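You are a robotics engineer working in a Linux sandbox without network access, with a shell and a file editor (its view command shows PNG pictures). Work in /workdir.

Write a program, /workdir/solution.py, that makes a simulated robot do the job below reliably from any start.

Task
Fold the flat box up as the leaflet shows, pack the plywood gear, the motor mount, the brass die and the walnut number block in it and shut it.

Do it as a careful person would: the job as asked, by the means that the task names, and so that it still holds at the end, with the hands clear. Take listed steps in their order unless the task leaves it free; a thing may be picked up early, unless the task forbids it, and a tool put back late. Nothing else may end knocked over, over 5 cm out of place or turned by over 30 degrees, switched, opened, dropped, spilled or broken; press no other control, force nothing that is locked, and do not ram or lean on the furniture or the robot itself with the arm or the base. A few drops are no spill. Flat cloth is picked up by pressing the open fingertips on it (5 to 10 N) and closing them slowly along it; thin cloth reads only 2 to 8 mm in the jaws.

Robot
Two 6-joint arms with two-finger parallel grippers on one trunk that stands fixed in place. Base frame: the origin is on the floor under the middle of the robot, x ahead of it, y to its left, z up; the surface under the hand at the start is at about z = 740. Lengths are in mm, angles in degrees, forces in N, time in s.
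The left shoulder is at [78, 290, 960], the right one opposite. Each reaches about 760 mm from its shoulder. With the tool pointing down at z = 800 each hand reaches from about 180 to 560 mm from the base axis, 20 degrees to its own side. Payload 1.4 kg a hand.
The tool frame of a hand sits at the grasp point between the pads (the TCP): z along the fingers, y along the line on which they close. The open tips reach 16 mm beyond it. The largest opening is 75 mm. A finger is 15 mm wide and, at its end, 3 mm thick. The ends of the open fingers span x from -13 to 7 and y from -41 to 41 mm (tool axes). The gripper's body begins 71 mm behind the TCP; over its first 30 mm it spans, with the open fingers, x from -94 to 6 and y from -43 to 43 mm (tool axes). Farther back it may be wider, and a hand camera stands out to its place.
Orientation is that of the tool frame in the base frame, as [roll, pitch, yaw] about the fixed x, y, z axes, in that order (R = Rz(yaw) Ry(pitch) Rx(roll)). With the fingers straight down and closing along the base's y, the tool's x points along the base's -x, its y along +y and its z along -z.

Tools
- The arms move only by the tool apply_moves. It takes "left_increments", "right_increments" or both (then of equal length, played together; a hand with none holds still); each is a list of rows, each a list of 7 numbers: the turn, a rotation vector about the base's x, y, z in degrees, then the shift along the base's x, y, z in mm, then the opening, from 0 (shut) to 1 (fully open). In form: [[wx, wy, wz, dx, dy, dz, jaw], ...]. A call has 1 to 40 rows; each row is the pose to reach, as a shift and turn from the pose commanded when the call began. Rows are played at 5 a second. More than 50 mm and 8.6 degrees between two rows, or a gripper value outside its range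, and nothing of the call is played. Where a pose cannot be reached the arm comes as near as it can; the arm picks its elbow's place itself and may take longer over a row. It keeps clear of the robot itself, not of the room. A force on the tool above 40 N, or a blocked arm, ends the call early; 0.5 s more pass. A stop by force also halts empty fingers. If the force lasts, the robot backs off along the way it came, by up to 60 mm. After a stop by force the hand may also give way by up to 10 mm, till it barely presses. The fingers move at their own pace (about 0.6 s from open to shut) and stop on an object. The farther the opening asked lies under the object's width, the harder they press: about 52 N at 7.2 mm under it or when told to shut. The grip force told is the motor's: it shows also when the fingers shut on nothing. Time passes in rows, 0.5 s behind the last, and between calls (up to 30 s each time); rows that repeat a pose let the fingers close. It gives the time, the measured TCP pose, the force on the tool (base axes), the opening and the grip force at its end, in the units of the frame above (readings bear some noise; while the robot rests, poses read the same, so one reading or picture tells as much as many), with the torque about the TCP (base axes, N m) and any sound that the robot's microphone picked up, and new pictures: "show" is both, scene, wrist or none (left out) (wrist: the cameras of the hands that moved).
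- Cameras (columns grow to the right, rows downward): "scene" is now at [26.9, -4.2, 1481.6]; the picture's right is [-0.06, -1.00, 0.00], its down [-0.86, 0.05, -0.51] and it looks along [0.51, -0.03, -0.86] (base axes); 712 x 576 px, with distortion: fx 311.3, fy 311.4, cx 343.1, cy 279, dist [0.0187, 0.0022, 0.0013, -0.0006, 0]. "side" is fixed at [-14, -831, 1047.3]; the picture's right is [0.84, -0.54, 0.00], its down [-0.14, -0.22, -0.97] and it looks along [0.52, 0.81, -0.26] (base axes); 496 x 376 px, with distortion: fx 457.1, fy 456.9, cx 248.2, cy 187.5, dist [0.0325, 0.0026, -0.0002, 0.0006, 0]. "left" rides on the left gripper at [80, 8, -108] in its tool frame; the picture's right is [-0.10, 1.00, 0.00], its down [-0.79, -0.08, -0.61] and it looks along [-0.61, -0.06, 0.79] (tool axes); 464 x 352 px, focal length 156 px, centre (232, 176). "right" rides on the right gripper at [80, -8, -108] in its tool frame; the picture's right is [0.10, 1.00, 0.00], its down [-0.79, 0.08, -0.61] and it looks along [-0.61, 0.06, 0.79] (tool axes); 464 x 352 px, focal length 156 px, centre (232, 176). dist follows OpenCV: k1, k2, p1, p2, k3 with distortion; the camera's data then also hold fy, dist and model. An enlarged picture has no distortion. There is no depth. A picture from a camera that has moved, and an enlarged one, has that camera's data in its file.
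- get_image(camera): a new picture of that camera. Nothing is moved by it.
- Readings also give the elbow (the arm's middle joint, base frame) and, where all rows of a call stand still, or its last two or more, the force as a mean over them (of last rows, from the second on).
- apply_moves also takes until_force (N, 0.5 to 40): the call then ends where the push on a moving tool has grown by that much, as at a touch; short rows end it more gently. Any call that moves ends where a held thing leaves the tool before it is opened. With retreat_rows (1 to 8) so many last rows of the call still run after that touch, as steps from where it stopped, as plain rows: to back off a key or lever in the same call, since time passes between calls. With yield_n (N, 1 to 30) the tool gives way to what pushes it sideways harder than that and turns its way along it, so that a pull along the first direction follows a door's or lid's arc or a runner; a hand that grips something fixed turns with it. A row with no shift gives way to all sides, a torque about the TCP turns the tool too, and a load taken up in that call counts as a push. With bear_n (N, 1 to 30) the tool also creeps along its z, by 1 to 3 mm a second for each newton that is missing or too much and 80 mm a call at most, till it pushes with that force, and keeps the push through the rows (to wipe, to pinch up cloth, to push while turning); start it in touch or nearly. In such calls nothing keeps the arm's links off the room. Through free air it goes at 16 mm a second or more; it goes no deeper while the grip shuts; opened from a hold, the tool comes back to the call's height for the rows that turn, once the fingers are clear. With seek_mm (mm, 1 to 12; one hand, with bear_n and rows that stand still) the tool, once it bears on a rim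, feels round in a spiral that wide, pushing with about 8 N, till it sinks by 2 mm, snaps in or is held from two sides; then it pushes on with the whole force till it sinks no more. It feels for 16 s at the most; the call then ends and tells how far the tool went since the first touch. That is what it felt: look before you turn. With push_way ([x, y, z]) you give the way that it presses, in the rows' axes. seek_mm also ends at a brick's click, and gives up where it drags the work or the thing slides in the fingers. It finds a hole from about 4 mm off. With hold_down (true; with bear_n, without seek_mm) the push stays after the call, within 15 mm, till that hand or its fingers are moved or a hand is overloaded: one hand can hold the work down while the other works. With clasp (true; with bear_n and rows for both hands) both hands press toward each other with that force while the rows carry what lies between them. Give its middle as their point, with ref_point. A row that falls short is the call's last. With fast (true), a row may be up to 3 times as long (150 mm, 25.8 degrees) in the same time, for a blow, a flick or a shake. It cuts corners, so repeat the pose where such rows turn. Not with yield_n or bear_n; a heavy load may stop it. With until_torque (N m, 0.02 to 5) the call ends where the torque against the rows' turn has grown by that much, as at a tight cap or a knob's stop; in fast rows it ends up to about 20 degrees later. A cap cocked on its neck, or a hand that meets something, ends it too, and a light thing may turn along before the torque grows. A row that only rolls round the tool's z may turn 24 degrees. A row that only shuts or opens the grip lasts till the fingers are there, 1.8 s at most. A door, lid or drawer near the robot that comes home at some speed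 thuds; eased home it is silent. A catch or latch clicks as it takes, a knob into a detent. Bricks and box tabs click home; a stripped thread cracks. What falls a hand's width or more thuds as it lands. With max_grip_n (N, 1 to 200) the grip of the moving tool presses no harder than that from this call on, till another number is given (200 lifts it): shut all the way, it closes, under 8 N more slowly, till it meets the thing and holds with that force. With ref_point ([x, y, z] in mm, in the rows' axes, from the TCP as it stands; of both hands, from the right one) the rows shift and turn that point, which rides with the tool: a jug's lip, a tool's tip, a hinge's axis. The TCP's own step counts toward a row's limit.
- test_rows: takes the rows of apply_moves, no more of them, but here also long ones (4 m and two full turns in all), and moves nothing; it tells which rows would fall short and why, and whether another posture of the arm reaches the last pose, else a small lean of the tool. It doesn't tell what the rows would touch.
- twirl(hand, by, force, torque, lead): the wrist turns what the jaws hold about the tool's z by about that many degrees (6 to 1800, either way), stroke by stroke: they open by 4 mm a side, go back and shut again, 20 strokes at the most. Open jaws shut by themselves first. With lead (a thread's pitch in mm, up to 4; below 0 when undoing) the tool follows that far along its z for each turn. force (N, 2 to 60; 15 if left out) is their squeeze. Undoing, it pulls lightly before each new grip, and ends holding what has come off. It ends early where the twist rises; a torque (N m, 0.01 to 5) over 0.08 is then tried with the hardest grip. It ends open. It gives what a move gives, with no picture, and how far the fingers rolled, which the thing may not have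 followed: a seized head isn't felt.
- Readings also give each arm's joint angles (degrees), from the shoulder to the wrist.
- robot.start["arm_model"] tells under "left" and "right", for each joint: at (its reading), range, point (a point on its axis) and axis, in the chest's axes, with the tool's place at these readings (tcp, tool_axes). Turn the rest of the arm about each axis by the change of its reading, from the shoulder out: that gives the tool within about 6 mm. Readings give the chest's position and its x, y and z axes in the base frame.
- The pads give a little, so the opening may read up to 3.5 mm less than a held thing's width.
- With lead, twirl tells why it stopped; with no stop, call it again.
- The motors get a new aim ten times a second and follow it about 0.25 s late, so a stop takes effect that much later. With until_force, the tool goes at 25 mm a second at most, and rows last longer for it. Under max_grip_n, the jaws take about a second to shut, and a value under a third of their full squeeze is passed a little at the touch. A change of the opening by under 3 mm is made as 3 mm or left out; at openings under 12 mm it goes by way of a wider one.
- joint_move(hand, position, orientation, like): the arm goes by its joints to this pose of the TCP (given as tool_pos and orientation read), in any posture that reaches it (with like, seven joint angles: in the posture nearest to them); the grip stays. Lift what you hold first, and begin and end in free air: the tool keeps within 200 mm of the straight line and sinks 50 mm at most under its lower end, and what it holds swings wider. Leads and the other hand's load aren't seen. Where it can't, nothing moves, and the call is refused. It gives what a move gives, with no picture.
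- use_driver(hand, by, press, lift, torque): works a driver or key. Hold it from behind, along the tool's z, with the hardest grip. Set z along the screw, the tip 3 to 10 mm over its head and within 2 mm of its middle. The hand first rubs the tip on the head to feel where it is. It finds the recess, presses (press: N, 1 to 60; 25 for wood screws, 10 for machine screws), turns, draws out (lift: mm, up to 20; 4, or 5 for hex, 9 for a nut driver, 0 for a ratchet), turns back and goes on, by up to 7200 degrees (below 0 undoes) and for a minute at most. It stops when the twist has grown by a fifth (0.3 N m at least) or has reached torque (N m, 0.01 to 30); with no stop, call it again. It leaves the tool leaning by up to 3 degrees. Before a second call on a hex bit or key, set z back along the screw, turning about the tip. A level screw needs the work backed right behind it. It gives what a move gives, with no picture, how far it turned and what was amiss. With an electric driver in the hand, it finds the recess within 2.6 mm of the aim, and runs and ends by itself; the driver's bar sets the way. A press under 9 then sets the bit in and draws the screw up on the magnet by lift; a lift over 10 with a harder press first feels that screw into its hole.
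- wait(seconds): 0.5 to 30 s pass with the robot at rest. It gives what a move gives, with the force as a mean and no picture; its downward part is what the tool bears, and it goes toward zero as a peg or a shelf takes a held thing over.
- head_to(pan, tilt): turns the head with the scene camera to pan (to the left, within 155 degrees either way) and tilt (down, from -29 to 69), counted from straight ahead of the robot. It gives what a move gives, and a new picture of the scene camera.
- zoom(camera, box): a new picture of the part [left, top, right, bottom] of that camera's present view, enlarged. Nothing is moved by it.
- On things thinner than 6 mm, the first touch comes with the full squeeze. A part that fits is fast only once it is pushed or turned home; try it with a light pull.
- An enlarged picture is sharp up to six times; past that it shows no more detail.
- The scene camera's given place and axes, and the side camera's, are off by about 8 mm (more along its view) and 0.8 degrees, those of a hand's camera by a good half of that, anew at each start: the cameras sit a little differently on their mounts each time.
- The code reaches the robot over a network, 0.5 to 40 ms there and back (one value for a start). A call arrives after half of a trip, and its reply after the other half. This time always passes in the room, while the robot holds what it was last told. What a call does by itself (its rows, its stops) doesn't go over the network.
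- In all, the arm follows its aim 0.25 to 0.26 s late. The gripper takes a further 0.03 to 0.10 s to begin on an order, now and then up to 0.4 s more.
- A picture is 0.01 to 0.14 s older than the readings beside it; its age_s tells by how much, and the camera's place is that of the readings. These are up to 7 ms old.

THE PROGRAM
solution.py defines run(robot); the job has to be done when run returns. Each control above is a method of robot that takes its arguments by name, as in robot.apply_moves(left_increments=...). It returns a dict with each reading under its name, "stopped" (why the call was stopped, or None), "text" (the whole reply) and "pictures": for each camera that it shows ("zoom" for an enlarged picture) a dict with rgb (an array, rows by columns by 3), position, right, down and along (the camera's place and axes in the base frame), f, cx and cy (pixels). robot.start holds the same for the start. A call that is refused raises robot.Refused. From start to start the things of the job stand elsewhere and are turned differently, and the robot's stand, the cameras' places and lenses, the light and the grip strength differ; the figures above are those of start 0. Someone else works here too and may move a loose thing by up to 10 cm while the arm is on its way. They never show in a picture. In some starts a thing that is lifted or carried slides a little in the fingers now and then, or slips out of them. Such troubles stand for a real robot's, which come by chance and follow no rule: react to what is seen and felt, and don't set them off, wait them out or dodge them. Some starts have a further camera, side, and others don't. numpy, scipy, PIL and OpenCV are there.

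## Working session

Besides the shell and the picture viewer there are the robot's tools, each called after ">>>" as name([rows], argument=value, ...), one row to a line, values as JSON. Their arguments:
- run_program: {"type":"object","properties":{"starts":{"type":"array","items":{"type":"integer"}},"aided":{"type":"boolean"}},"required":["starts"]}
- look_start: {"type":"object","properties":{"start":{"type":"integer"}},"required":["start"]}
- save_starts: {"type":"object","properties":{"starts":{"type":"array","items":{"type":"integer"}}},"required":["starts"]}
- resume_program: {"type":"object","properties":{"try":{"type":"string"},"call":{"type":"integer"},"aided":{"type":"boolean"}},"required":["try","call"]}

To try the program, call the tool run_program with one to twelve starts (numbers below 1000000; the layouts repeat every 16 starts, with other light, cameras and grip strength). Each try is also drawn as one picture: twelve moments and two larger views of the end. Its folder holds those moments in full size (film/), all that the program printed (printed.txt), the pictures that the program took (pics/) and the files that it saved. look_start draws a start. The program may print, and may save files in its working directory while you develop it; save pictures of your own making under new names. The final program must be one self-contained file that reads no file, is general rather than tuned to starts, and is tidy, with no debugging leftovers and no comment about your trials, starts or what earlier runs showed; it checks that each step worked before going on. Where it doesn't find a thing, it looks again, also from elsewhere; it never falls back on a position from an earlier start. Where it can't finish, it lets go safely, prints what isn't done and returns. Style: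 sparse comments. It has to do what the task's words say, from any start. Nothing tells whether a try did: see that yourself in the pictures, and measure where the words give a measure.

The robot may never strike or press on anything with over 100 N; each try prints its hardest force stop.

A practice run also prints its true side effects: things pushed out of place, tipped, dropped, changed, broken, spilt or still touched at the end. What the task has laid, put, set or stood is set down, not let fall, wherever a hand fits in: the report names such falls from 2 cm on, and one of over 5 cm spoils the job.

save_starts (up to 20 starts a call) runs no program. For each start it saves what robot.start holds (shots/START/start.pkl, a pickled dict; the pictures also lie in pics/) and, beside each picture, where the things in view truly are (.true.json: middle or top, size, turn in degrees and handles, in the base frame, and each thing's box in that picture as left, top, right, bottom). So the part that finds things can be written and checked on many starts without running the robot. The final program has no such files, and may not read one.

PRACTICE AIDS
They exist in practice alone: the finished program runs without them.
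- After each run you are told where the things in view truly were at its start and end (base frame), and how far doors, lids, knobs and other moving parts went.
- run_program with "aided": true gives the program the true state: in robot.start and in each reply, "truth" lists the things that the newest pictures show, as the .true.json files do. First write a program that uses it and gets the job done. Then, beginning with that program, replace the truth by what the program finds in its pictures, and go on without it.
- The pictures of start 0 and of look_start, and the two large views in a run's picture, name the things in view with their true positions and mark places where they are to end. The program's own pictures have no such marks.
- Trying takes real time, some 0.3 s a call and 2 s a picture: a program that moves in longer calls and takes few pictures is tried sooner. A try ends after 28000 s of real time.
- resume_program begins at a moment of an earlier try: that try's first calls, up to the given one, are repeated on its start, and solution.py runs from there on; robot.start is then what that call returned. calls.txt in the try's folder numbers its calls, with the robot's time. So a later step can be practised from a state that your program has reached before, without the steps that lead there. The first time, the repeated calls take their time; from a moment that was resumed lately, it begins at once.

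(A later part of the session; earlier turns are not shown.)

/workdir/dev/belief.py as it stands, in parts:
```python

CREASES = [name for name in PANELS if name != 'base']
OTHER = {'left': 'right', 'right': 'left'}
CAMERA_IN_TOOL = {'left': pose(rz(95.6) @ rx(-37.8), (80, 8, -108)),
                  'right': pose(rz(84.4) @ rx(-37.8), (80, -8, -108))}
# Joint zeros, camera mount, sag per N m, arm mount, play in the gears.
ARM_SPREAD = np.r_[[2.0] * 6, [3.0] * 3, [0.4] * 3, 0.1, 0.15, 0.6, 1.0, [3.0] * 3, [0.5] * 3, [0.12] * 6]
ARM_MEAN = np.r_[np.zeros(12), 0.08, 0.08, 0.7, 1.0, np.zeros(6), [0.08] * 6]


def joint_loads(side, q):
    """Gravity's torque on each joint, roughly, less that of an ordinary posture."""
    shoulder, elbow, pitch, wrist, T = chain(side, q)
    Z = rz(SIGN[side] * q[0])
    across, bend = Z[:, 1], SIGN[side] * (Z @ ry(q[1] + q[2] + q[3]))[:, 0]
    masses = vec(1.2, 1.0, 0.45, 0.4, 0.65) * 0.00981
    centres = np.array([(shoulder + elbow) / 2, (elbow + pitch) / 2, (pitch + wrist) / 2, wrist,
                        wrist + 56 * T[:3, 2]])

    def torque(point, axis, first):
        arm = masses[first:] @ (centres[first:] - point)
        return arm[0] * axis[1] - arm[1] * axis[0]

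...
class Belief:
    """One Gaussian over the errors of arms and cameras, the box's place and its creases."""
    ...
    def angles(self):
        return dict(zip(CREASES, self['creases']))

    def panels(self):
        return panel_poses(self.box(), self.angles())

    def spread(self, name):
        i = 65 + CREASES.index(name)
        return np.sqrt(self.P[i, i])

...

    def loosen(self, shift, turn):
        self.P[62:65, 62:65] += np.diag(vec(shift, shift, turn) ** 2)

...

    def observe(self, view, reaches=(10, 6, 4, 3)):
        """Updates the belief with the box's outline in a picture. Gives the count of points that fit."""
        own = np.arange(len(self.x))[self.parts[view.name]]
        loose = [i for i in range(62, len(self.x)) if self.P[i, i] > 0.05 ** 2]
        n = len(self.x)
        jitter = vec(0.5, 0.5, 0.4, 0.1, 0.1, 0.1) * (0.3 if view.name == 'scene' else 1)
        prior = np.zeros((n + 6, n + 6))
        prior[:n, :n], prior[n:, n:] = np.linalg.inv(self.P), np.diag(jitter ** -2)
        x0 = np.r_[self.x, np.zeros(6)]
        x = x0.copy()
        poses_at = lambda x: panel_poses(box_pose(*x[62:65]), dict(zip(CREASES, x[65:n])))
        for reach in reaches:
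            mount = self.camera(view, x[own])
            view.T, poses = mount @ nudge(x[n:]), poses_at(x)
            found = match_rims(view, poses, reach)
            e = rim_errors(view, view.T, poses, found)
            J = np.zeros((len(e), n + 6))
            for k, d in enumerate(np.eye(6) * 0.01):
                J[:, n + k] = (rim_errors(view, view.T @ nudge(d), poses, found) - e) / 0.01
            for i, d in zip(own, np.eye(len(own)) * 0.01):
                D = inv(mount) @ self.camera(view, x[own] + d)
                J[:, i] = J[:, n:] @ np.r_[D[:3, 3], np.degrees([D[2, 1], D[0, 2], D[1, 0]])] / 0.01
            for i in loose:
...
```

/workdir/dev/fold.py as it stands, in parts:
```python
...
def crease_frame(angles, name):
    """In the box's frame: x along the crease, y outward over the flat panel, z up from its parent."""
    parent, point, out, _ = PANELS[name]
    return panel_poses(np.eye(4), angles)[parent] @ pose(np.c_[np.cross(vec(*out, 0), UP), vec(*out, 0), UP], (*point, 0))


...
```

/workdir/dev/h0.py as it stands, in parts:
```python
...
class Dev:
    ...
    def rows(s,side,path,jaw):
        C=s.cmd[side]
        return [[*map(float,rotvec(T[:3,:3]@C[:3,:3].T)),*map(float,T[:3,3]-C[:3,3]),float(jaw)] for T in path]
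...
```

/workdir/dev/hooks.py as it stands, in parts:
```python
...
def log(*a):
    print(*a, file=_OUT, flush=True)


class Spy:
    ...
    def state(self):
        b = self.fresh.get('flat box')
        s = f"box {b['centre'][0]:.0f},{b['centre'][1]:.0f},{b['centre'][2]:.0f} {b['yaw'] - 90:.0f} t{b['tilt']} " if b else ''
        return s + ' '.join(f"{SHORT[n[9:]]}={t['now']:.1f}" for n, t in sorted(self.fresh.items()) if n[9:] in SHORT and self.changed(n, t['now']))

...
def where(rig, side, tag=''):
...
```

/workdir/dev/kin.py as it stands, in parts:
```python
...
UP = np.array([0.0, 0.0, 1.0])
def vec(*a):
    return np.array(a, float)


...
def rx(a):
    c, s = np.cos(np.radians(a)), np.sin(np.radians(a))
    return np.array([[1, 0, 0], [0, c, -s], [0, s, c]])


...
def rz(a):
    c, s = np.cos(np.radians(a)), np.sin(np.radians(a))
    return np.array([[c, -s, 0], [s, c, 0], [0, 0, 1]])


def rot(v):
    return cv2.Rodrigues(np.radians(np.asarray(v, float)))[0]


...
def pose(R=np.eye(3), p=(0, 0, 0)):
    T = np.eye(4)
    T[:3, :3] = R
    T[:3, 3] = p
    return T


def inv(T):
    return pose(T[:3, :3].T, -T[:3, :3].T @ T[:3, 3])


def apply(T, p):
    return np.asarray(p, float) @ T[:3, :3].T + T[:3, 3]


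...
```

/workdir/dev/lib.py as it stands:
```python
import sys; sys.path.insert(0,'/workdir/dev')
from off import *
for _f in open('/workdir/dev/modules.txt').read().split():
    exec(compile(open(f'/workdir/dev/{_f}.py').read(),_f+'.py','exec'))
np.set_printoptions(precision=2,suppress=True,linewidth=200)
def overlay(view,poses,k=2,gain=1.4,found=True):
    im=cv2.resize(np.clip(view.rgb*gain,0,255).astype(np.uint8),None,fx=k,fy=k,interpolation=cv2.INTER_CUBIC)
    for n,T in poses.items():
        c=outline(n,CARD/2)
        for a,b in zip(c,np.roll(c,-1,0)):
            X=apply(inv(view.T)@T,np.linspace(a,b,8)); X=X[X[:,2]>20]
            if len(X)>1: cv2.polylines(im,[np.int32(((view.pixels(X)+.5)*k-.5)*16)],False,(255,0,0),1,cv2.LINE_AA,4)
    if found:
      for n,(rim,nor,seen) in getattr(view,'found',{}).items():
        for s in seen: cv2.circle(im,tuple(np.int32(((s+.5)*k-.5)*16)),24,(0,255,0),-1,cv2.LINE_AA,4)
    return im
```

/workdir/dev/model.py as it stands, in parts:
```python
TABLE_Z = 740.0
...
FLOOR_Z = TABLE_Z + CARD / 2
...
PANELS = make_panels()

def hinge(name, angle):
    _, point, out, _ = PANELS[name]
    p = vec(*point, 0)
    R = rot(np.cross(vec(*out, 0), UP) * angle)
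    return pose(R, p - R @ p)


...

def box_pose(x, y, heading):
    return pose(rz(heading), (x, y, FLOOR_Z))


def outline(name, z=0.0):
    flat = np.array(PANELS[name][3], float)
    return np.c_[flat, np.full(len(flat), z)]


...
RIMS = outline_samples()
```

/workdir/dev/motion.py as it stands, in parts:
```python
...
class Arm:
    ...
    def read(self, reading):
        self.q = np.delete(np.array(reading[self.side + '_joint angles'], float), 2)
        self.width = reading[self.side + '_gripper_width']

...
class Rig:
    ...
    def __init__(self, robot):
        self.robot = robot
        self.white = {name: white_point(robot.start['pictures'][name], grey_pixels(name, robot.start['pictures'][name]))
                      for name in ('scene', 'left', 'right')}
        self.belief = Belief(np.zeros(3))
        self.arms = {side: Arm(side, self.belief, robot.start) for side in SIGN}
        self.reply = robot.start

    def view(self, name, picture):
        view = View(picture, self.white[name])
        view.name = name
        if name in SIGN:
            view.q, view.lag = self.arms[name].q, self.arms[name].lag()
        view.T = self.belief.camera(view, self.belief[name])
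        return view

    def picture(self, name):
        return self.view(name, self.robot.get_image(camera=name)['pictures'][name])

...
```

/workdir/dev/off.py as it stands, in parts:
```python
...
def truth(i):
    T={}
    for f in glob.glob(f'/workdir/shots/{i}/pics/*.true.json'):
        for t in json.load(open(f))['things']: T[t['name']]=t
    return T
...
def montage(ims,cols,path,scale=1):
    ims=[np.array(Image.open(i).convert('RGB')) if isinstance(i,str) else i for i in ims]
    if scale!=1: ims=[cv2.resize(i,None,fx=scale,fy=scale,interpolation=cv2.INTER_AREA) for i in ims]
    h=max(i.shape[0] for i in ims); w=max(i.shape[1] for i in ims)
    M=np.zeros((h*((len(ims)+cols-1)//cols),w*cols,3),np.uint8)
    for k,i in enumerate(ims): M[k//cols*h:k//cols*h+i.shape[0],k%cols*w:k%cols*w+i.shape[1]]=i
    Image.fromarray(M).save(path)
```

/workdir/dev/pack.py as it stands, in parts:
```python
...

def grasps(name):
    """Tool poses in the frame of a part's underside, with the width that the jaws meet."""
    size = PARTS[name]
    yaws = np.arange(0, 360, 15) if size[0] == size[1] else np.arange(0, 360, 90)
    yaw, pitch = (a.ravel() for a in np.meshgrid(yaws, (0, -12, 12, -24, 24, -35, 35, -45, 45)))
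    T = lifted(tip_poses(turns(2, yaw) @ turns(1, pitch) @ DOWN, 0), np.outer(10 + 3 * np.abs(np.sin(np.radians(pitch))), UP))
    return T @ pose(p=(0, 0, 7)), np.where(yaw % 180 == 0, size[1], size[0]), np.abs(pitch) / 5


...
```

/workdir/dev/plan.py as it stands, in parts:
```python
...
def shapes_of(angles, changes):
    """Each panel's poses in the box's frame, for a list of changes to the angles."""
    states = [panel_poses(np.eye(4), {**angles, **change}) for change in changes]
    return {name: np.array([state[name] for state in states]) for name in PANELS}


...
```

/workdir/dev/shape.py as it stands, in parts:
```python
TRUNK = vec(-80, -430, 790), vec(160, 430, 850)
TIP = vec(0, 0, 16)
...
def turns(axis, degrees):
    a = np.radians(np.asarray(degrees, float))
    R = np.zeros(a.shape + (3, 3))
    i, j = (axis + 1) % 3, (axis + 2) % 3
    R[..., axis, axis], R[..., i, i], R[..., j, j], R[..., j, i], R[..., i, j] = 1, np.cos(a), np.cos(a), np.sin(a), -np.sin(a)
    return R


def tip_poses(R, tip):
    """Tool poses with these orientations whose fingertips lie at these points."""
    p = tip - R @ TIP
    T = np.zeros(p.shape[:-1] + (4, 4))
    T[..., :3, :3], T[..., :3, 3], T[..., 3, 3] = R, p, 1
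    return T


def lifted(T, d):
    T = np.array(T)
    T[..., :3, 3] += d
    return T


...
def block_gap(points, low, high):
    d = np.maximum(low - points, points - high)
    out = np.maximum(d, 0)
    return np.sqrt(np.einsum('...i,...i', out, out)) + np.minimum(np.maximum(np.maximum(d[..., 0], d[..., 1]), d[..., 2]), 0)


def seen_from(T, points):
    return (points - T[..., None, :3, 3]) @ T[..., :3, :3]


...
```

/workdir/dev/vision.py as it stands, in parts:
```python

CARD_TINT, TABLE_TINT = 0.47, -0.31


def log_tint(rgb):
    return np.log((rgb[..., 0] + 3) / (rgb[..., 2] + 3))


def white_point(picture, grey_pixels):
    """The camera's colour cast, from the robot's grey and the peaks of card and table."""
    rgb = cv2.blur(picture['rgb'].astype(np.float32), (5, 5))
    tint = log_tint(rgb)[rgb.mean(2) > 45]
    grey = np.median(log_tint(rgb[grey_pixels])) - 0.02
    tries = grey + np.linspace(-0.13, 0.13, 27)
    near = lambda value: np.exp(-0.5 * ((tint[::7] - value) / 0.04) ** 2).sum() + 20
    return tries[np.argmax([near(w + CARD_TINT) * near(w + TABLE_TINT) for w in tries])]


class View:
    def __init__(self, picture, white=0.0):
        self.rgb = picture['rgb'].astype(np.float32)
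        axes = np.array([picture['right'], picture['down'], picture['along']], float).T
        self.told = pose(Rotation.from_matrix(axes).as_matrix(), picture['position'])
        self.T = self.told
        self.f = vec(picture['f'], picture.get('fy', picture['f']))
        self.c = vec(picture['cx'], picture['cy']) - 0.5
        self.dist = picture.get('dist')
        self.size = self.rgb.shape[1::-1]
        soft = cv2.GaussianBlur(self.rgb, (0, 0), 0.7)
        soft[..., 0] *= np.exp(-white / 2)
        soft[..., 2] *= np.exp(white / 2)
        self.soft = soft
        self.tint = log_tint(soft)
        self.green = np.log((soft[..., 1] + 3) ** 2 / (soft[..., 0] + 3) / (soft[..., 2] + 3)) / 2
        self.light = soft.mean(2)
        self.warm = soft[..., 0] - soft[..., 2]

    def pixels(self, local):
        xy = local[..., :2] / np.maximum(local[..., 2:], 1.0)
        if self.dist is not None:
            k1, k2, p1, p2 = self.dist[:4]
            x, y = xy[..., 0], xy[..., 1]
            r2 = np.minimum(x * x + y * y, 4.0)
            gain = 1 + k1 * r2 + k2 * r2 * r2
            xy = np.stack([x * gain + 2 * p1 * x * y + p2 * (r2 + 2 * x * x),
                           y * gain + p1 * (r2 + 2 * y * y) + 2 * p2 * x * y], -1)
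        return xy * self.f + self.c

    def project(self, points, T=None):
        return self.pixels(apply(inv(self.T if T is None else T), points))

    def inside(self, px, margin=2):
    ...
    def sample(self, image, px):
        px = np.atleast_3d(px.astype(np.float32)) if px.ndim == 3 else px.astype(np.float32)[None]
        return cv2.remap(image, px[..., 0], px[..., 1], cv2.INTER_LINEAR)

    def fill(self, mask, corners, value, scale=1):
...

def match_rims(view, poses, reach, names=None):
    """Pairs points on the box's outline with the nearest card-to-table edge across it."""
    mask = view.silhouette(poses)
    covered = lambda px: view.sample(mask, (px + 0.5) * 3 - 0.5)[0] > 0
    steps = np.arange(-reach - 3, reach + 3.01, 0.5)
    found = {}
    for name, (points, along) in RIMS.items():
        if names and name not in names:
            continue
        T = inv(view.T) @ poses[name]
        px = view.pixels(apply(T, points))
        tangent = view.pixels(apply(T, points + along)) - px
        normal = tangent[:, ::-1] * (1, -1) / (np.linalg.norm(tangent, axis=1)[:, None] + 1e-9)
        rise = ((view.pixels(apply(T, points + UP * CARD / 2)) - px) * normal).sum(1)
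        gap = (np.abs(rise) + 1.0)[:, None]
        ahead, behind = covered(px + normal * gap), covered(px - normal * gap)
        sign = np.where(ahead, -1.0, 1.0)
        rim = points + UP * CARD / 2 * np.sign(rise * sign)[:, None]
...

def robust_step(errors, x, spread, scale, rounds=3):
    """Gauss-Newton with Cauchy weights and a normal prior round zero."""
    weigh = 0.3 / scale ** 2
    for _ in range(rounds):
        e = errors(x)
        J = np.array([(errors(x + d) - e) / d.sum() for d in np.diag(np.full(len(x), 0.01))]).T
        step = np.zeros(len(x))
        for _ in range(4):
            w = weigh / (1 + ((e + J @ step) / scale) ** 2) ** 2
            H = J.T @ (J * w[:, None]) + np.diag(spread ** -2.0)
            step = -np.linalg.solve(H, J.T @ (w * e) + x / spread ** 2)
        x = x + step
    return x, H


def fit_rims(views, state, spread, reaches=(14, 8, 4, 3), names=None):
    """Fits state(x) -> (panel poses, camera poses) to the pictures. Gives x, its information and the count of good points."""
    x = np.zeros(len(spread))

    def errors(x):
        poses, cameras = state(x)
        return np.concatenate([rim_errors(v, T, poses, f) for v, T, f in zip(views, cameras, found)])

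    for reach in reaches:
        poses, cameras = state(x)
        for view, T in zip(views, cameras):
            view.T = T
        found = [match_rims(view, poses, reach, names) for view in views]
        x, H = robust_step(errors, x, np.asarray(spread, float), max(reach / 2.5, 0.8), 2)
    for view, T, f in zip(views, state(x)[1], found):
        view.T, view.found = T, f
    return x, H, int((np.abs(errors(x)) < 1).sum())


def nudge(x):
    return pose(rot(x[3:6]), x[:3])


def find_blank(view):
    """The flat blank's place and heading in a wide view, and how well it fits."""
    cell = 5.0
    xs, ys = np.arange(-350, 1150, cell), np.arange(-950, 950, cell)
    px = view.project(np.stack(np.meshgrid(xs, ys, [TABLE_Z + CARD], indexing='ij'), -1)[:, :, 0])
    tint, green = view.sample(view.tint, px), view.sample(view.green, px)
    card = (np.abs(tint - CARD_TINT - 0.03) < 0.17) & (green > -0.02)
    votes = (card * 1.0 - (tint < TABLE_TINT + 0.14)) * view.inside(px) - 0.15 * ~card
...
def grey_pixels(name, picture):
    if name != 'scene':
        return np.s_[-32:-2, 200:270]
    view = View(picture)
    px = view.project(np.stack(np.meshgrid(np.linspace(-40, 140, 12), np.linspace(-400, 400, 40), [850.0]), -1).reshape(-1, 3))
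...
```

View /tmp/a.png

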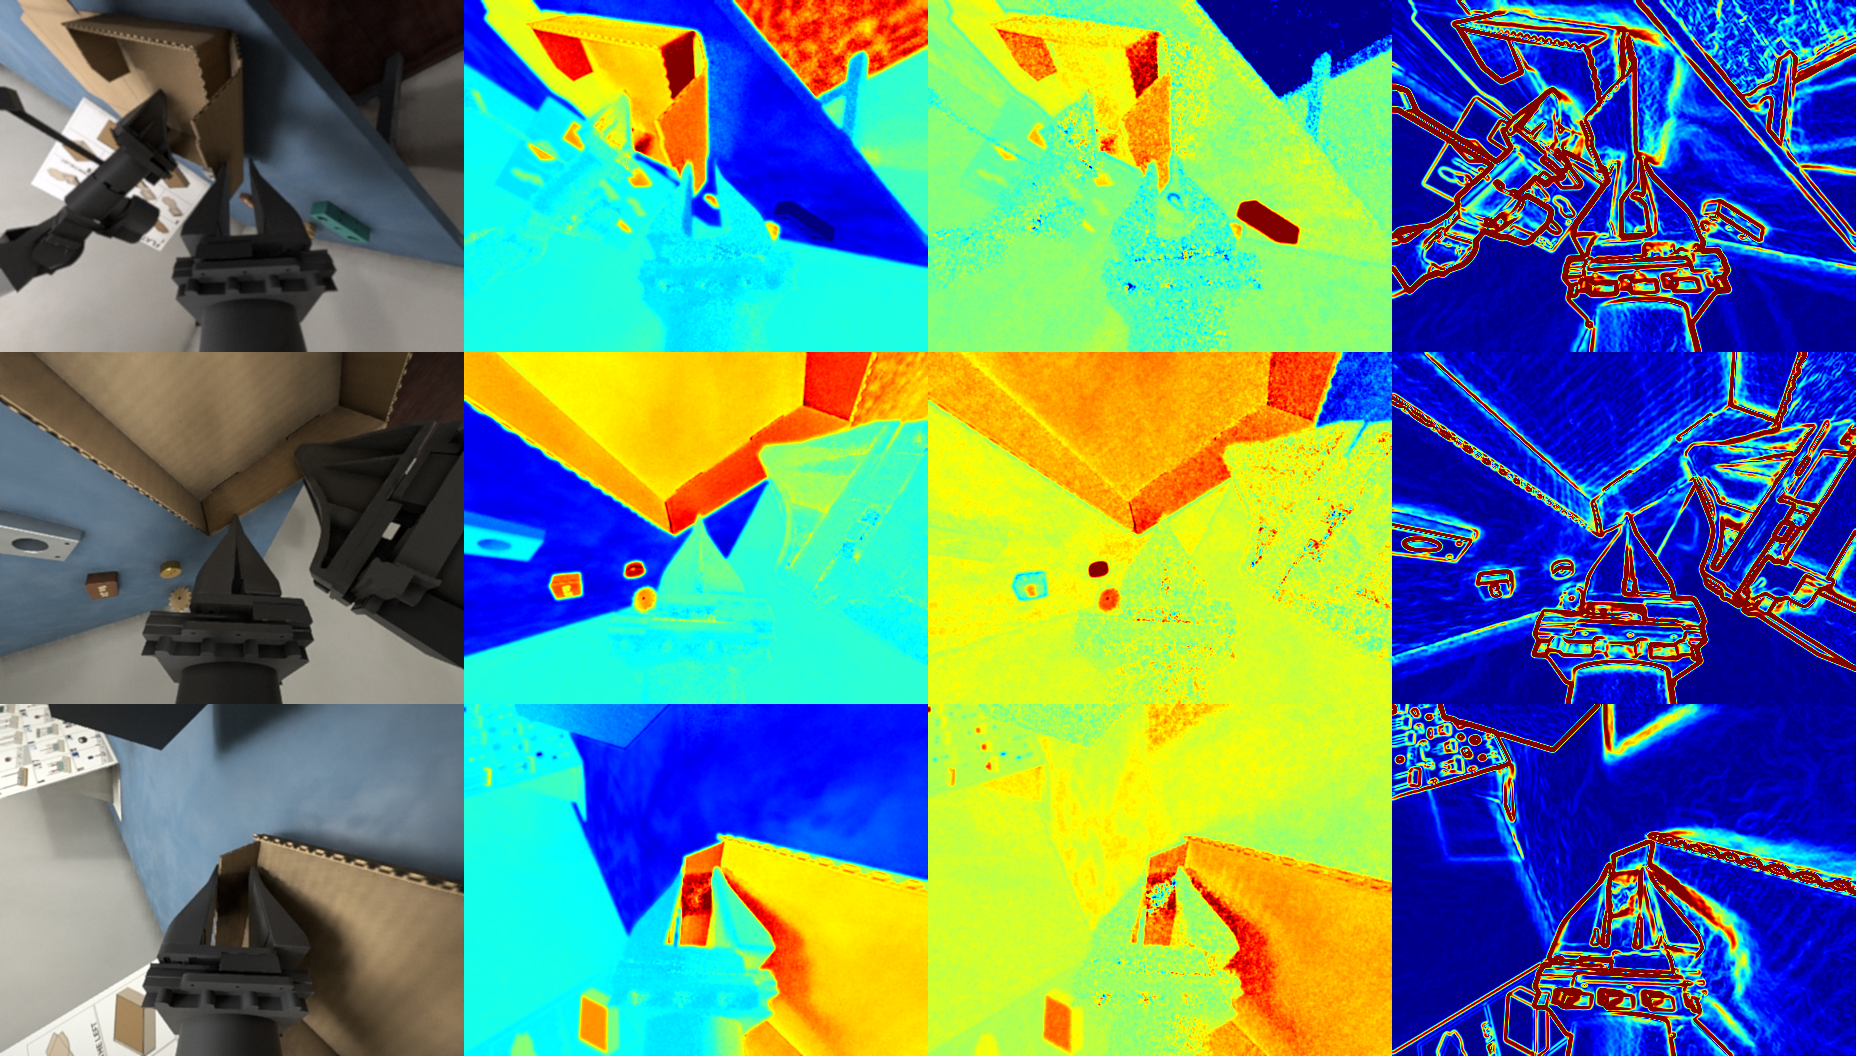

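```bash
cd /workdir/dev; python3 - <<'E'
import re
s=open('model.py').read()
a=s.index('def hinge('); b=s.index('def box_pose(')
s=s[:a]+'''CREASES = [name for name in PANELS if name != 'base']
# On the flat blank: x along the crease, y outward over its panel.
CREASE_FRAMES = {name: pose(np.c_[np.cross(vec(*out, 0), UP), vec(*out, 0), UP], (*point, 0))
                 for name, (parent, point, out, _) in PANELS.items() if parent}


def panel_poses(box, angles):
    """Each panel's pose; an angle may be an array."""
    poses = {'base': box}
    for name, frame in CREASE_FRAMES.items():
        poses[name] = poses[PANELS[name][0]]
        if np.any(angles.get(name, 0)):
            poses[name] = poses[name] @ frame @ poses_of(turns(0, angles[name]), 0) @ inv(frame)
    return poses


def hangs_from(name, others):
    return name in others or name != 'base' and hangs_from(PANELS[name][0], others)


'''+s[b:]
s+='''BLANK_CORNER, BLANK = vec(-332, -141), np.zeros((527, 282), np.uint8)
for number, panel_name in enumerate(PANELS, 1):
    cv2.fillPoly(BLANK, [np.int32((outline(panel_name)[:, 1::-1] - BLANK_CORNER[::-1] - 0.5) * 16)], number, shift=4)


def nearest_card(poses, eye, points):
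    """How far along the rays from the eye through these points the first card lies; 1 is at the point."""
    depth = np.full(points.shape[:-1], np.inf)
    for number, T in enumerate(poses.values(), 1):
        start = seen_from(T, eye[..., None, :])
        ray = seen_from(T, points) - start
        t = -start[..., 2] / (ray[..., 2] + 1e-9)
        cell = np.clip(start[..., :2] + t[..., None] * ray[..., :2] - BLANK_CORNER, 0, np.array(BLANK.shape) - 1).astype(int)
        depth = np.where((BLANK[cell[..., 0], cell[..., 1]] == number) & (t > 0), np.minimum(t, depth), depth)
    return depth
'''
open('model.py','w').write(s)

s=open('shape.py').read()
a=s.index('def tip_poses('); b=s.index('def lifted(')
s=s[:a]+'''def poses_of(R, p):
    T = np.zeros(np.broadcast_shapes(R.shape[:-2], np.shape(p)[:-1]) + (4, 4))
    T[..., :3, :3], T[..., :3, 3], T[..., 3, 3] = R, p, 1
    return T


def tip_poses(R, tip):
    """Tool poses with these orientations whose fingertips lie at these points."""
    return poses_of(R, tip - R @ TIP)


'''+s[b:]
open('shape.py','w').write(s)

s=open('vision.py').read()
a=s.index('CARD_TINT'); b=s.index('    def pixels(')
s=s[:a]+'''CARD_TINT, TABLE_TINT = 0.47, -0.31


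def log_tint(rgb):
    return np.log((rgb[..., 0] + 3) / (rgb[..., 2] + 3))


def log_green(rgb):
    return np.log((rgb[..., 1] + 3) ** 2 / (rgb[..., 0] + 3) / (rgb[..., 2] + 3)) / 2


def between(values, low, high, soft):
    return np.clip(np.minimum(values - low, high - values) / soft + 0.5, 0, 1)


def colour_gains(name, picture):
    """Undoes a camera's colour cast, by the robot's grey and the peaks of card and table."""
    rgb = cv2.blur(picture['rgb'].astype(np.float32), (5, 5))
    if name == 'scene':
        view = View(picture)
        px = view.project(plan_grid((50, 0), (90, 400), 15, TRUNK[1][2]).reshape(-1, 3))
        grey = rgb[tuple(px[view.inside(px)].astype(int).T[::-1])]
    else:
        grey = rgb[-32:-2:2, 200:270:2].reshape(-1, 3)
    lit = rgb[rgb.mean(2) > 45][::7]
    tint = log_tint(lit)
    tries = np.median(log_tint(grey)) - 0.02 + np.linspace(-0.13, 0.13, 27)
    near = lambda value: np.exp(-0.5 * ((tint - value) / 0.04) ** 2).sum() + 20
    red = tries[np.argmax([near(w + CARD_TINT) * near(w + TABLE_TINT) for w in tries])]
    green = np.median(np.r_[log_green(lit[np.abs(tint - red - TABLE_TINT) < 0.05]) - 0.02, log_green(grey)])
    return np.exp(np.float32([-red / 2, -green, red / 2]))


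def plan_grid(centre, half, cell, z):
    xs, ys = (c + cell * np.arange(-(h // cell), h // cell + 1) for c, h in zip(centre, np.broadcast_to(half, 2)))
    return np.stack(np.meshgrid(xs, ys, [z], indexing='ij'), -1)[:, :, 0]


class View:
    def __init__(self, picture, gains=1):
        self.rgb = picture['rgb'].astype(np.float32)
        axes = np.array([picture['right'], picture['down'], picture['along']], float).T
        self.told = self.T = pose(Rotation.from_matrix(axes).as_matrix(), picture['position'])
        self.f = vec(picture['f'], picture.get('fy', picture['f']))
        self.c = vec(picture['cx'], picture['cy']) - 0.5
        self.dist = picture.get('dist')
        self.size = self.rgb.shape[1::-1]
        soft = cv2.GaussianBlur(self.rgb, (0, 0), 0.7) * gains
        self.tint, self.light, self.warm = log_tint(soft), soft.mean(2), soft[..., 0] - soft[..., 2]
        self.hue = cv2.GaussianBlur(log_green(soft) - 0.11 * self.tint, (0, 0), 1.0)
        self.card = between(self.tint, 0.27, 2, 0.1) * between(self.hue, -0.08, 0.12, 0.02)
        self.table = between(self.tint, -0.6, -0.16, 0.06) * between(self.hue, 0.0, 0.14, 0.02)
        self.slopes = np.dstack([slope for image in (np.log(self.light + 8), 2.5 * self.tint)
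                                 for slope in np.gradient(cv2.GaussianBlur(image, (0, 0), 0.9))[::-1]])

'''+s[b:]
s=s.replace('''        px = np.atleast_3d(px.astype(np.float32)) if px.ndim == 3 else px.astype(np.float32)[None]
        return cv2.remap(image, px[..., 0], px[..., 1], cv2.INTER_LINEAR)
''','''        rows = np.float32(px.reshape(-1, *px.shape[-2:]))
        return cv2.remap(image, rows[..., 0], rows[..., 1], cv2.INTER_LINEAR).reshape(px.shape[:-1] + image.shape[2:])
''')
s=s.replace('''    def project(self, points, T=None):
        return self.pixels(apply(inv(self.T if T is None else T), points))
''','''    def project(self, points):
        local = apply(inv(self.T), points)
        return np.where(local[..., 2:] > 15, self.pixels(local), -99)
''')
s=s.replace("view.sample(mask, (px + 0.5) * 3 - 0.5)[0] > 0","view.sample(mask, (px + 0.5) * 3 - 0.5) > 0")
s=s.replace("def match_rims(view, poses, reach, names=None):","def match_rims(view, poses, reach, names):")
s=s.replace('''    for name, (points, along) in RIMS.items():
        if names and name not in names:
            continue
        T =''','''    for name in names:
        points, along = RIMS[name]
        T =''')
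a=s.index('def robust_step(')
s=s[:a]+'''def nudge(x):
    return pose(rot(x[3:6]), x[:3])


def rim_evidence(view, poses, names):
    """For each point on the rims of these panels, what the picture says: above 0 for it, below 0 against it."""
    on_panels = lambda k, shift: np.concatenate(np.broadcast_arrays(*[
        poses[name][..., None, :3, 3] * shift + np.resize(RIMS[name][k], (RIMS[name][k].shape)) @ np.swapaxes(poses[name][..., :3, :3], -1, -2)
        for name in names]), -2)
    return None
'''
s=s[:s.index('def rim_evidence(')]+'''def rim_points(poses, names):
    """Points on the rims of these panels and the rims' directions there."""
    frames = np.broadcast_arrays(*[poses[name] for name in names])
    turned = [np.stack(RIMS[name], 0)[:, None] @ np.swapaxes(T.reshape(-1, 4, 4)[:, :3, :3], 1, 2) for name, T in zip(names, frames)]
    return (np.concatenate([p + T[..., None, :3, 3] for (p, _), T in zip(turned, frames)], 1),
            np.concatenate([along for _, along in turned], 1))


def rim_evidence(view, poses, names):
    """What a picture says of each point on these panels' rims [shape, point]: above 0 for it, below 0 against it."""
    points, along = rim_points(poses, names)
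    eye = view.T[:3, 3]
    distance = np.linalg.norm(points - eye, axis=-1)
    across = np.cross(points - eye, along)
    length = np.linalg.norm(across, axis=-1)
    across /= length[..., None] + 1e-9
    off = across * (3 + 1.6 * distance / view.f[0])[..., None]
    probes = np.stack([points - off, points, points + off])
    depth = np.minimum(nearest_card(poses, eye, probes), 9)
    covered, depth = depth[::2] < 9, (depth - 1) * distance
    px = view.project(probes)
    card, table = view.sample(view.card, px) > 0.5, view.sample(view.table, px) > 0.5
    shown = (depth[1] > -5) & (np.abs(depth[0] + depth[2]) > 2.5) & (length > 0.35 * distance) & view.inside(px).all(0)
    wrong = np.where(covered, table[::2], card[::2]).any(0)
    veiled = (covered & ~card[::2]).any(0) | ~card.any(0)
    tangent = view.project(points + along) - px[1]
    tangent /= np.linalg.norm(tangent, axis=-1)[..., None] + 1e-9
    slopes = view.sample(view.slopes, view.project(np.stack([points + k * across for k in (-1.4, 0, 1.4)])))
    slopes = slopes.reshape(slopes.shape[:-1] + (2, 2))
    lengthwise = slopes[..., 0] * tangent[..., None, 0] + slopes[..., 1] * tangent[..., None, 1]
    crosswise = slopes[..., 0] * tangent[..., None, 1] - slopes[..., 1] * tangent[..., None, 0]
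    edge = np.maximum(np.abs(crosswise) - 2 * np.abs(lengthwise), 0).sum(-1).mean(0)
    value = edge / (edge + 0.07) * 1.5 - 0.35 + 0.3 * (~covered & table[::2]).any(0)
    return shown * np.where(wrong, -1, np.where(veiled, 0, value))


def find_box(view, angles, near):
    """The box's place and heading in a wide view, and how well it fits. Its walls are taken to look as they would from near."""
    cell, eye = 5.0, view.T[:3, 3]
    grid = plan_grid((400, 0), (750, 950), cell, FLOOR_Z)
    px = view.project(grid)
    card = view.sample(view.card, px)
    votes = card - view.sample(view.table, px) - 0.15 * (1 - card)
    best = (-np.inf,)
    for heading in range(-180, 180, 3):
        shape = np.zeros((161, 161), np.uint8)
        for name, T in panel_poses(box_pose(*near, heading), angles).items():
            rays = apply(T, outline(name)) - eye
            corners = (eye + rays * (FLOOR_Z - eye[2]) / rays[:, 2:])[:, :2] - near
            cv2.fillPoly(shape, [np.int32((corners[:, ::-1] / cell + 80) * 16)], 1, shift=4)
        template = 2.0 * shape - cv2.dilate(shape, np.ones((11, 11), np.uint8))
        score = cv2.matchTemplate(np.float32(votes), np.float32(template), cv2.TM_CCORR)
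        i, j = np.unravel_index(score.argmax(), score.shape)
        best = max(best, (score[i, j] / shape.sum(), *grid[i + 80, j + 80, :2], heading))
    return vec(*best[1:]), best[0]
'''
open('vision.py','w').write(s)

s=open('belief.py').read()
s=s.replace("CREASES = [name for name in PANELS if name != 'base']\n","")
s=s.replace("def observe(self, view, reaches=(10, 6, 4, 3)):","def observe(self, view, names, reaches=(10, 6, 4, 3)):")
s=s.replace("match_rims(view, poses, reach)","match_rims(view, poses, reach, names)")
s=s.replace("    def loosen(",'''    def sure(self):
        """The panels whose place is known."""
        vague = [name for name in CREASES if self.spread(name) > 4]
        return [name for name in PANELS if not hangs_from(name, vague)]

    def loosen(''')
open('belief.py','w').write(s)

s=open('motion.py').read()
s=s.replace('''        self.white = {name: white_point(robot.start['pictures'][name], grey_pixels(name, robot.start['pictures'][name]))
                      for name in ('scene', 'left', 'right')}''','''        self.gains = {name: colour_gains(name, robot.start['pictures'][name]) for name in ('scene', 'left', 'right')}''')
s=s.replace("self.white[name]","self.gains[name]")
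open('motion.py','w').write(s)

s=open('plan.py').read()
s=s.replace('''    states = [panel_poses(np.eye(4), {**angles, **change}) for change in changes]
    return {name: np.array([state[name] for state in states]) for name in PANELS}
''','''    series = {name: np.array([change.get(name, angles.get(name, 0)) for change in changes]) for name in CREASES}
    return panel_poses(np.tile(np.eye(4), (len(changes), 1, 1)), series)
''')
open('plan.py','w').write(s)

s=open('fold.py').read()
s=s.replace('''    parent, point, out, _ = PANELS[name]
    return panel_poses(np.eye(4), angles)[parent] @ pose(np.c_[np.cross(vec(*out, 0), UP), vec(*out, 0), UP], (*point, 0))
''','''    return panel_poses(np.eye(4), angles)[PANELS[name][0]] @ CREASE_FRAMES[name]
''')
open('fold.py','w').write(s)

s=open('pack.py').read()
a=s.index('PARTS = '); b=s.index('def grasps')
open('pack.py','w').write(s[:a]+s[b:])
E
cat > survey.py <<'E'


PARTS = {'plywood gear': vec(51, 51, 18), 'motor mount': vec(56, 40, 16), 'brass die': vec(34, 34, 16),
         'walnut number block': vec(58, 36, 18)}
# Ranges of tint and hue.
PART_COLOURS = {'plywood gear': (0.3, 0.8, -0.045, 0.035), 'motor mount': (-0.18, 0.25, -0.05, 0.06),
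                'brass die': (0.5, 1.6, 0.04, 0.2), 'walnut number block': (0.35, 1.1, -0.17, -0.045)}
LEAFLET, LEAFLET_SLOPE = vec(420, 297), 63


def ever_table(views, grid):
    """Where on this grid the table's top shows in any of the views, and where they look at all."""
    seen = [(view, view.project(grid)) for view in views]
    return (np.max([view.sample(view.table, px) for view, px in seen], 0) > 0.5,
            np.any([view.inside(px) for view, px in seen], 0))


def find_table(views):
    """The table's top as a block, with x pointing away from the robot, and the walls at its other edges."""
    grid = plan_grid((450, 0), 1100, 5, TABLE_Z)
    table, inside = ever_table(views, grid)
    labels = ndimage.label(ndimage.binary_opening(table, iterations=2))[0]
    table = (labels > 0) & (np.bincount(labels.ravel())[labels] > 200)
    rim = table & ~ndimage.binary_erosion(table)
    points, clear = grid[rim], ndimage.binary_erosion(inside, iterations=3)[rim]
    ways = turns(2, np.arange(0, 360, 0.5))[:, :, 0]
    reach = points @ ways.T
    ends = np.quantile(reach, 0.995, 0)
    support = (np.abs(reach[clear] - ends + 3) < 6).sum(0)
    sides = support.reshape(4, -1).sum(0).argmax() + 180 * np.arange(4)
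    sides = np.roll(sides, 2 - ends[sides].argmin())
    T = pose(rz(sides[0] / 2), (0, 0, TABLE_Z))
    walls = {'wall %d' % k: (pose(rz(i / 2), ways[i] * (ends[i] + 150 * (support[i] < 20))), vec(0, -2000, 0), vec(500, 2000, 2500))
             for k, i in enumerate(sides) if k != 2}
    return (T, np.r_[-ends[sides[2:]], -500], np.r_[ends[sides[:2]], 500]), walls


def find_leaflet(views, table):
    """The leaflet leans away from the robot. Gives it as a block, and the share of its outline that shows."""
    view = views[-1]
    blue = np.max([v.table for v in views], 0)
    bright = np.median(view.light[view.table > 0.5]) * 1.2
    paper = np.max([between(v.tint, -0.05, 0.3, 0.06) * (v.light > bright) for v in views], 0) * (1 - blue)
    half = LEAFLET[0] / 2
    rim = np.array([(x, 0, 0, -1) for x in np.linspace(-half, half, 22)[1:-1]]
                   + [(s * half, y, s, 0) for s in (-1, 1) for y in np.arange(10, 160, 20)])

    def scores(places, heading, off):
        R = rz(heading - 90) @ rx(LEAFLET_SLOPE)
        inner, outer = (view.project(places[..., None, :] + (rim[:, :2] + k * rim[:, 2:]) @ R[:, :2].T) for k in (-off, off))
        return (view.sample(paper, inner) * (0.1 + view.sample(blue, outer)) - view.sample(blue, inner)).mean(-1)

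    best = 0, np.degrees(np.arctan2(table[0][1, 0], table[0][0, 0])), 600, -100
    for span, cell, turn in ((500, 12, 25), (15, 3, 5)):
        grid, middle, best = plan_grid(best[2:], span, cell, TABLE_Z).reshape(-1, 3), best[1], (-np.inf,)
        for heading in middle + np.linspace(-turn, turn, 11):
            score = scores(grid, heading, cell + 3)
            best = max(best, (score.max(), heading, *grid[score.argmax(), :2]))
    T = pose(rz(best[1] - 90) @ rx(LEAFLET_SLOPE), (*best[2:], TABLE_Z))
    return (T, vec(-half, 0, -150), vec(half, LEAFLET[1], 0)), best[0]


def find_things(views, table):
    """Low blocks round everything small that lies on the table."""
    grid = plan_grid((450, 0), 900, 3, TABLE_Z)
    blue, inside = ever_table(views, grid)
    top = block_gap(apply(inv(table[0]), grid), *table[1:]) < -12
    labels = ndimage.label(ndimage.binary_opening(top & inside & ~blue, iterations=3))[0]
    things = []
    for number, window in enumerate(ndimage.find_objects(labels), 1):
        centre, size, turn = cv2.minAreaRect(np.float32(grid[window][labels[window] == number][:, :2]))
        if max(size) < 190:
            things.append((pose(rz(turn), (*centre, TABLE_Z)), -vec(*size, 0) / 2, vec(*size, 70) / 2))
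    return things


def part_face(name, points):
    """How much of its colour a part's top face has at these points of its own plane."""
    x, y = np.abs(points[..., 0]), np.abs(points[..., 1])
    radius, half = np.hypot(x, y), PARTS[name] / 2
    if name == 'plywood gear':
        depth = np.minimum(22.4 + 3.2 * np.clip(2 * np.cos(16 * np.arctan2(y, x)), -1, 1) - radius, radius - 4)
    elif name == 'brass die':
        depth = half[0] - radius
    else:
        depth = np.minimum(half[0] - x, half[1] - y)
        depth = np.minimum(depth, radius - 11 if name == 'motor mount' else np.maximum(np.maximum(x - 20, y - 5), 0.2))
    return np.clip(depth / 2 + 0.5, 0, 1)


def find_part(view, name, centre, span, floor=TABLE_Z):
    """The pose of a part's underside within span of a place, and how well it matches (1 at best)."""
    size, colours = PARTS[name], PART_COLOURS[name]
    like = between(view.tint, *colours[:2], 0.1) * between(view.hue, *colours[2:], 0.025)
    best = 0, 0, *centre[:2]
    step = {'plywood gear': 4.5, 'brass die': 180}.get(name, 12)
    yaws, lean = np.arange(0, 22 if name == 'plywood gear' else 180, step), np.zeros(2)
    for span, cell in ((span, 2), (6, 1)):
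        patch = plan_grid((0, 0), np.hypot(*size[:2]) / 2 + 3, cell, 0)
        grid = plan_grid(best[2:], span + patch.max(), cell, floor + size[2])
        px = view.project(grid)
        light = view.sample(view.light, px) + 1
        image = view.sample(like, px) * light / cv2.dilate(cv2.blur(light, (5, 5)), np.ones((24 // cell,) * 2, np.uint8))
        best = (-np.inf,)
        for yaw in yaws:
            top, *sides = (part_face(name, (patch - np.r_[k * lean, 0]) @ rz(yaw)) for k in (0, 0.3, 0.6, 0.9))
            template = np.float32(np.maximum(top, 0.4 * np.max(sides, 0)))
            score = cv2.matchTemplate(image, template, cv2.TM_CCOEFF_NORMED)
            score *= np.clip(cv2.matchTemplate(image, template, cv2.TM_CCORR) / template.sum() / 0.4, 0, 1)
            i, j = np.unravel_index(score.argmax(), score.shape)
            best = max(best, (score[i, j], yaw, *grid[i + len(patch) // 2, j + len(patch) // 2, :2]))
        ray = view.T[:3, 3] - (*best[2:], floor + size[2])
        yaws, lean = best[1] + np.linspace(-0.7, 0.7, 9) * step, ray[:2] / (ray[2] + size[2]) * size[2]
    return pose(rz(best[1] * (size[0] != size[1])), (*best[2:], floor)), best[0]
E
echo "kin shape model vision survey belief motion plan fold pack" > modules.txt
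cat > t2.py <<'E'
from lib import *
ims=[]
for i in range(16):
    s=start(i); p=s['pictures']['scene']; v=View(p,colour_gains('scene',p)); v.name='scene'; t0=time.time()
    x,sc=find_box(v,{},vec(350,0)); b=Belief(x); n=b.observe(v,PANELS); tr=truth(i); t1=time.time()
    off=b['box']-vec(*tr['flat box']['centre'][:2],tr['flat box']['yaw']-90)
    ev=rim_evidence(v,b.panels(),list(PANELS))[0]
    table,walls=find_table([v]); leaf,ls=find_leaflet([v],table); things=find_things([v],table); t2=time.time()
    out=''
    B=dict(walls,leaf=leaf,**{str(k):t for k,t in enumerate(things)})
    P={}
    for nme in PARTS:
        T,ps=find_part(v,nme,(500,0),600); P[nme]=T
        e=T[:2,3]-off[:2]-tr[nme]['centre'][:2] if nme in tr else np.zeros(2)
        dy=(np.degrees(np.arctan2(T[1,0],T[0,0]))-tr[nme]['yaw']+90)%180-90 if nme in tr and nme[0] in 'mw' else 0
        out+=' | %.2f %4.0f %4.0f %3.0f'%(ps,*e,dy)
    print(i,'%.2f'%sc,n,'ev +%d -%d'%((ev>0).sum(),(ev<0).sum()),'leaf %.2f'%ls,out,' t %.1f %.1f %.1f'%(t1-t0,t2-t1,time.time()-t2))
    im=np.clip(v.rgb*130/np.median(v.light),0,255).astype(np.uint8)
    def poly(X,c):
        X=np.concatenate([np.linspace(a,b,20) for a,b in zip(X,np.roll(X,-1,0))]); px=v.project(X); px=px[px[:,0]>-90]
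        if len(px): cv2.polylines(im,[np.int32(px)],False,c,2)
    for k,(T,lo,hi) in dict(B,table=table).items():
        if k.startswith('wall'): poly(apply(T,[(0,-1000,740),(0,1000,740)]),(255,0,255))
        else: poly(apply(T,[(lo[0],lo[1],0),(hi[0],lo[1],0),(hi[0],hi[1],0),(lo[0],hi[1],0)]),(255,255,0) if k=='table' else (255,0,0))
    ims.append(cv2.resize(im,(464,376),interpolation=cv2.INTER_AREA))
montage(ims,4,'/tmp/a.png',1)
E
python3 t2.py
```

```text
0 1.23 194 ev +217 -10 leaf 0.39  | 0.89   -4    1   0 | 0.93   -1    3  -2 | 0.92   -8   -0   0 | 0.73   -5   -0   1  t 0.8 1.8 1.3
1 0.97 162 ev +163 -9 leaf 0.98  | 0.86   -3   -1   0 | 0.97   -4   -1   1 | 0.46    1   -3   0 | 0.90   -5   -2   2  t 0.8 1.2 1.3
2 0.86 124 ev +134 -7 leaf 1.00  | 0.92   -2   -1   0 | 0.94   -2    1  -1 | 0.97   -2   -1   0 | 0.89   -3   -1   1  t 0.8 1.3 1.2
3 1.14 169 ev +173 -8 leaf 1.06  | 0.92   -1   -1   0 | 0.97   -1   -1   1 | 0.98   -1   -2   0 | 0.92   -1   -2  -0  t 0.6 1.6 1.4
4 0.75 73 ev +111 -7 leaf 0.65  | 0.91   -3    1   0 | 0.96   -2   -1   1 | 0.97   -2    1   0 | 0.90   -4   -0   1  t 1.0 1.6 1.8
5 1.02 143 ev +156 -8 leaf 0.69  | 0.90    1   -0   0 | 0.97    1   -2  -1 | 0.98   -1   -0   0 | 0.92   -0   -1   1  t 1.1 2.0 1.8
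6 0.99 154 ev +158 -0 leaf 0.78  | 0.91   -0   -2   0 | 0.73    1   -6   1 | 0.82   -2   -6   0 | 0.89   -3   -4   1  t 0.7 1.3 1.5
7 1.03 161 ev +165 -5 leaf 1.09  | 0.88   -1    0   0 | 0.97   -2   -1   0 | 0.98    0   -1   0 | 0.92   -1   -2   1  t 0.8 1.2 1.4
8 0.86 130 ev +138 -20 leaf 0.83  | 0.91    2   -2   0 | 0.98    3   -5   0 | 0.99    4   -3   0 | 0.75    2   -4   1  t 0.6 1.3 1.3
9 1.09 171 ev +188 -12 leaf 1.03  | 0.89   -1   -3   0 | 0.70    1   -2  -1 | 0.97    0   -4   0 | 0.88    1   -4   1  t 0.7 1.0 1.1
10 1.11 149 ev +165 -17 leaf 0.13  | 0.90   -6    3   0 | 0.96   -4    4   0 | 0.98   -4    4   0 | 0.91   -8    5   1  t 0.5 1.0 1.1
11 1.22 171 ev +213 -3 leaf 1.10  | 0.91    3   -4   0 | 0.97    2   -2  -1 | 0.97    3   -2   0 | 0.89    1   -5   1  t 0.5 1.1 1.2
12 0.76 114 ev +130 -2 leaf 0.39  | 0.91   -2   -4   0 | 0.66 -120 -401  48 | 0.92   -3   -3   0 | 0.79   -2   -3  -4  t 0.8 1.4 1.3
13 0.93 145 ev +150 -4 leaf 0.90  | 0.88   -2    3   0 | 0.91   -4    4   0 | 0.91   -5    5   0 | 0.68   -7   -1   0  t 0.7 1.0 1.2
14 0.89 112 ev +128 -13 leaf 0.68  | 0.87    0   -4   0 | 0.97   -2   -2   1 | 0.98    0   -1   0 | 0.91   -3   -3   1  t 0.7 1.4 1.4
15 0.93 144 ev +150 -6 leaf 0.77  | 0.90   -0   -3   0 | 0.94    1   -3  -1 | 0.94   -2   -2   0 | 0.86   -3   -4  -2  t 0.6 1.1 1.3
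```

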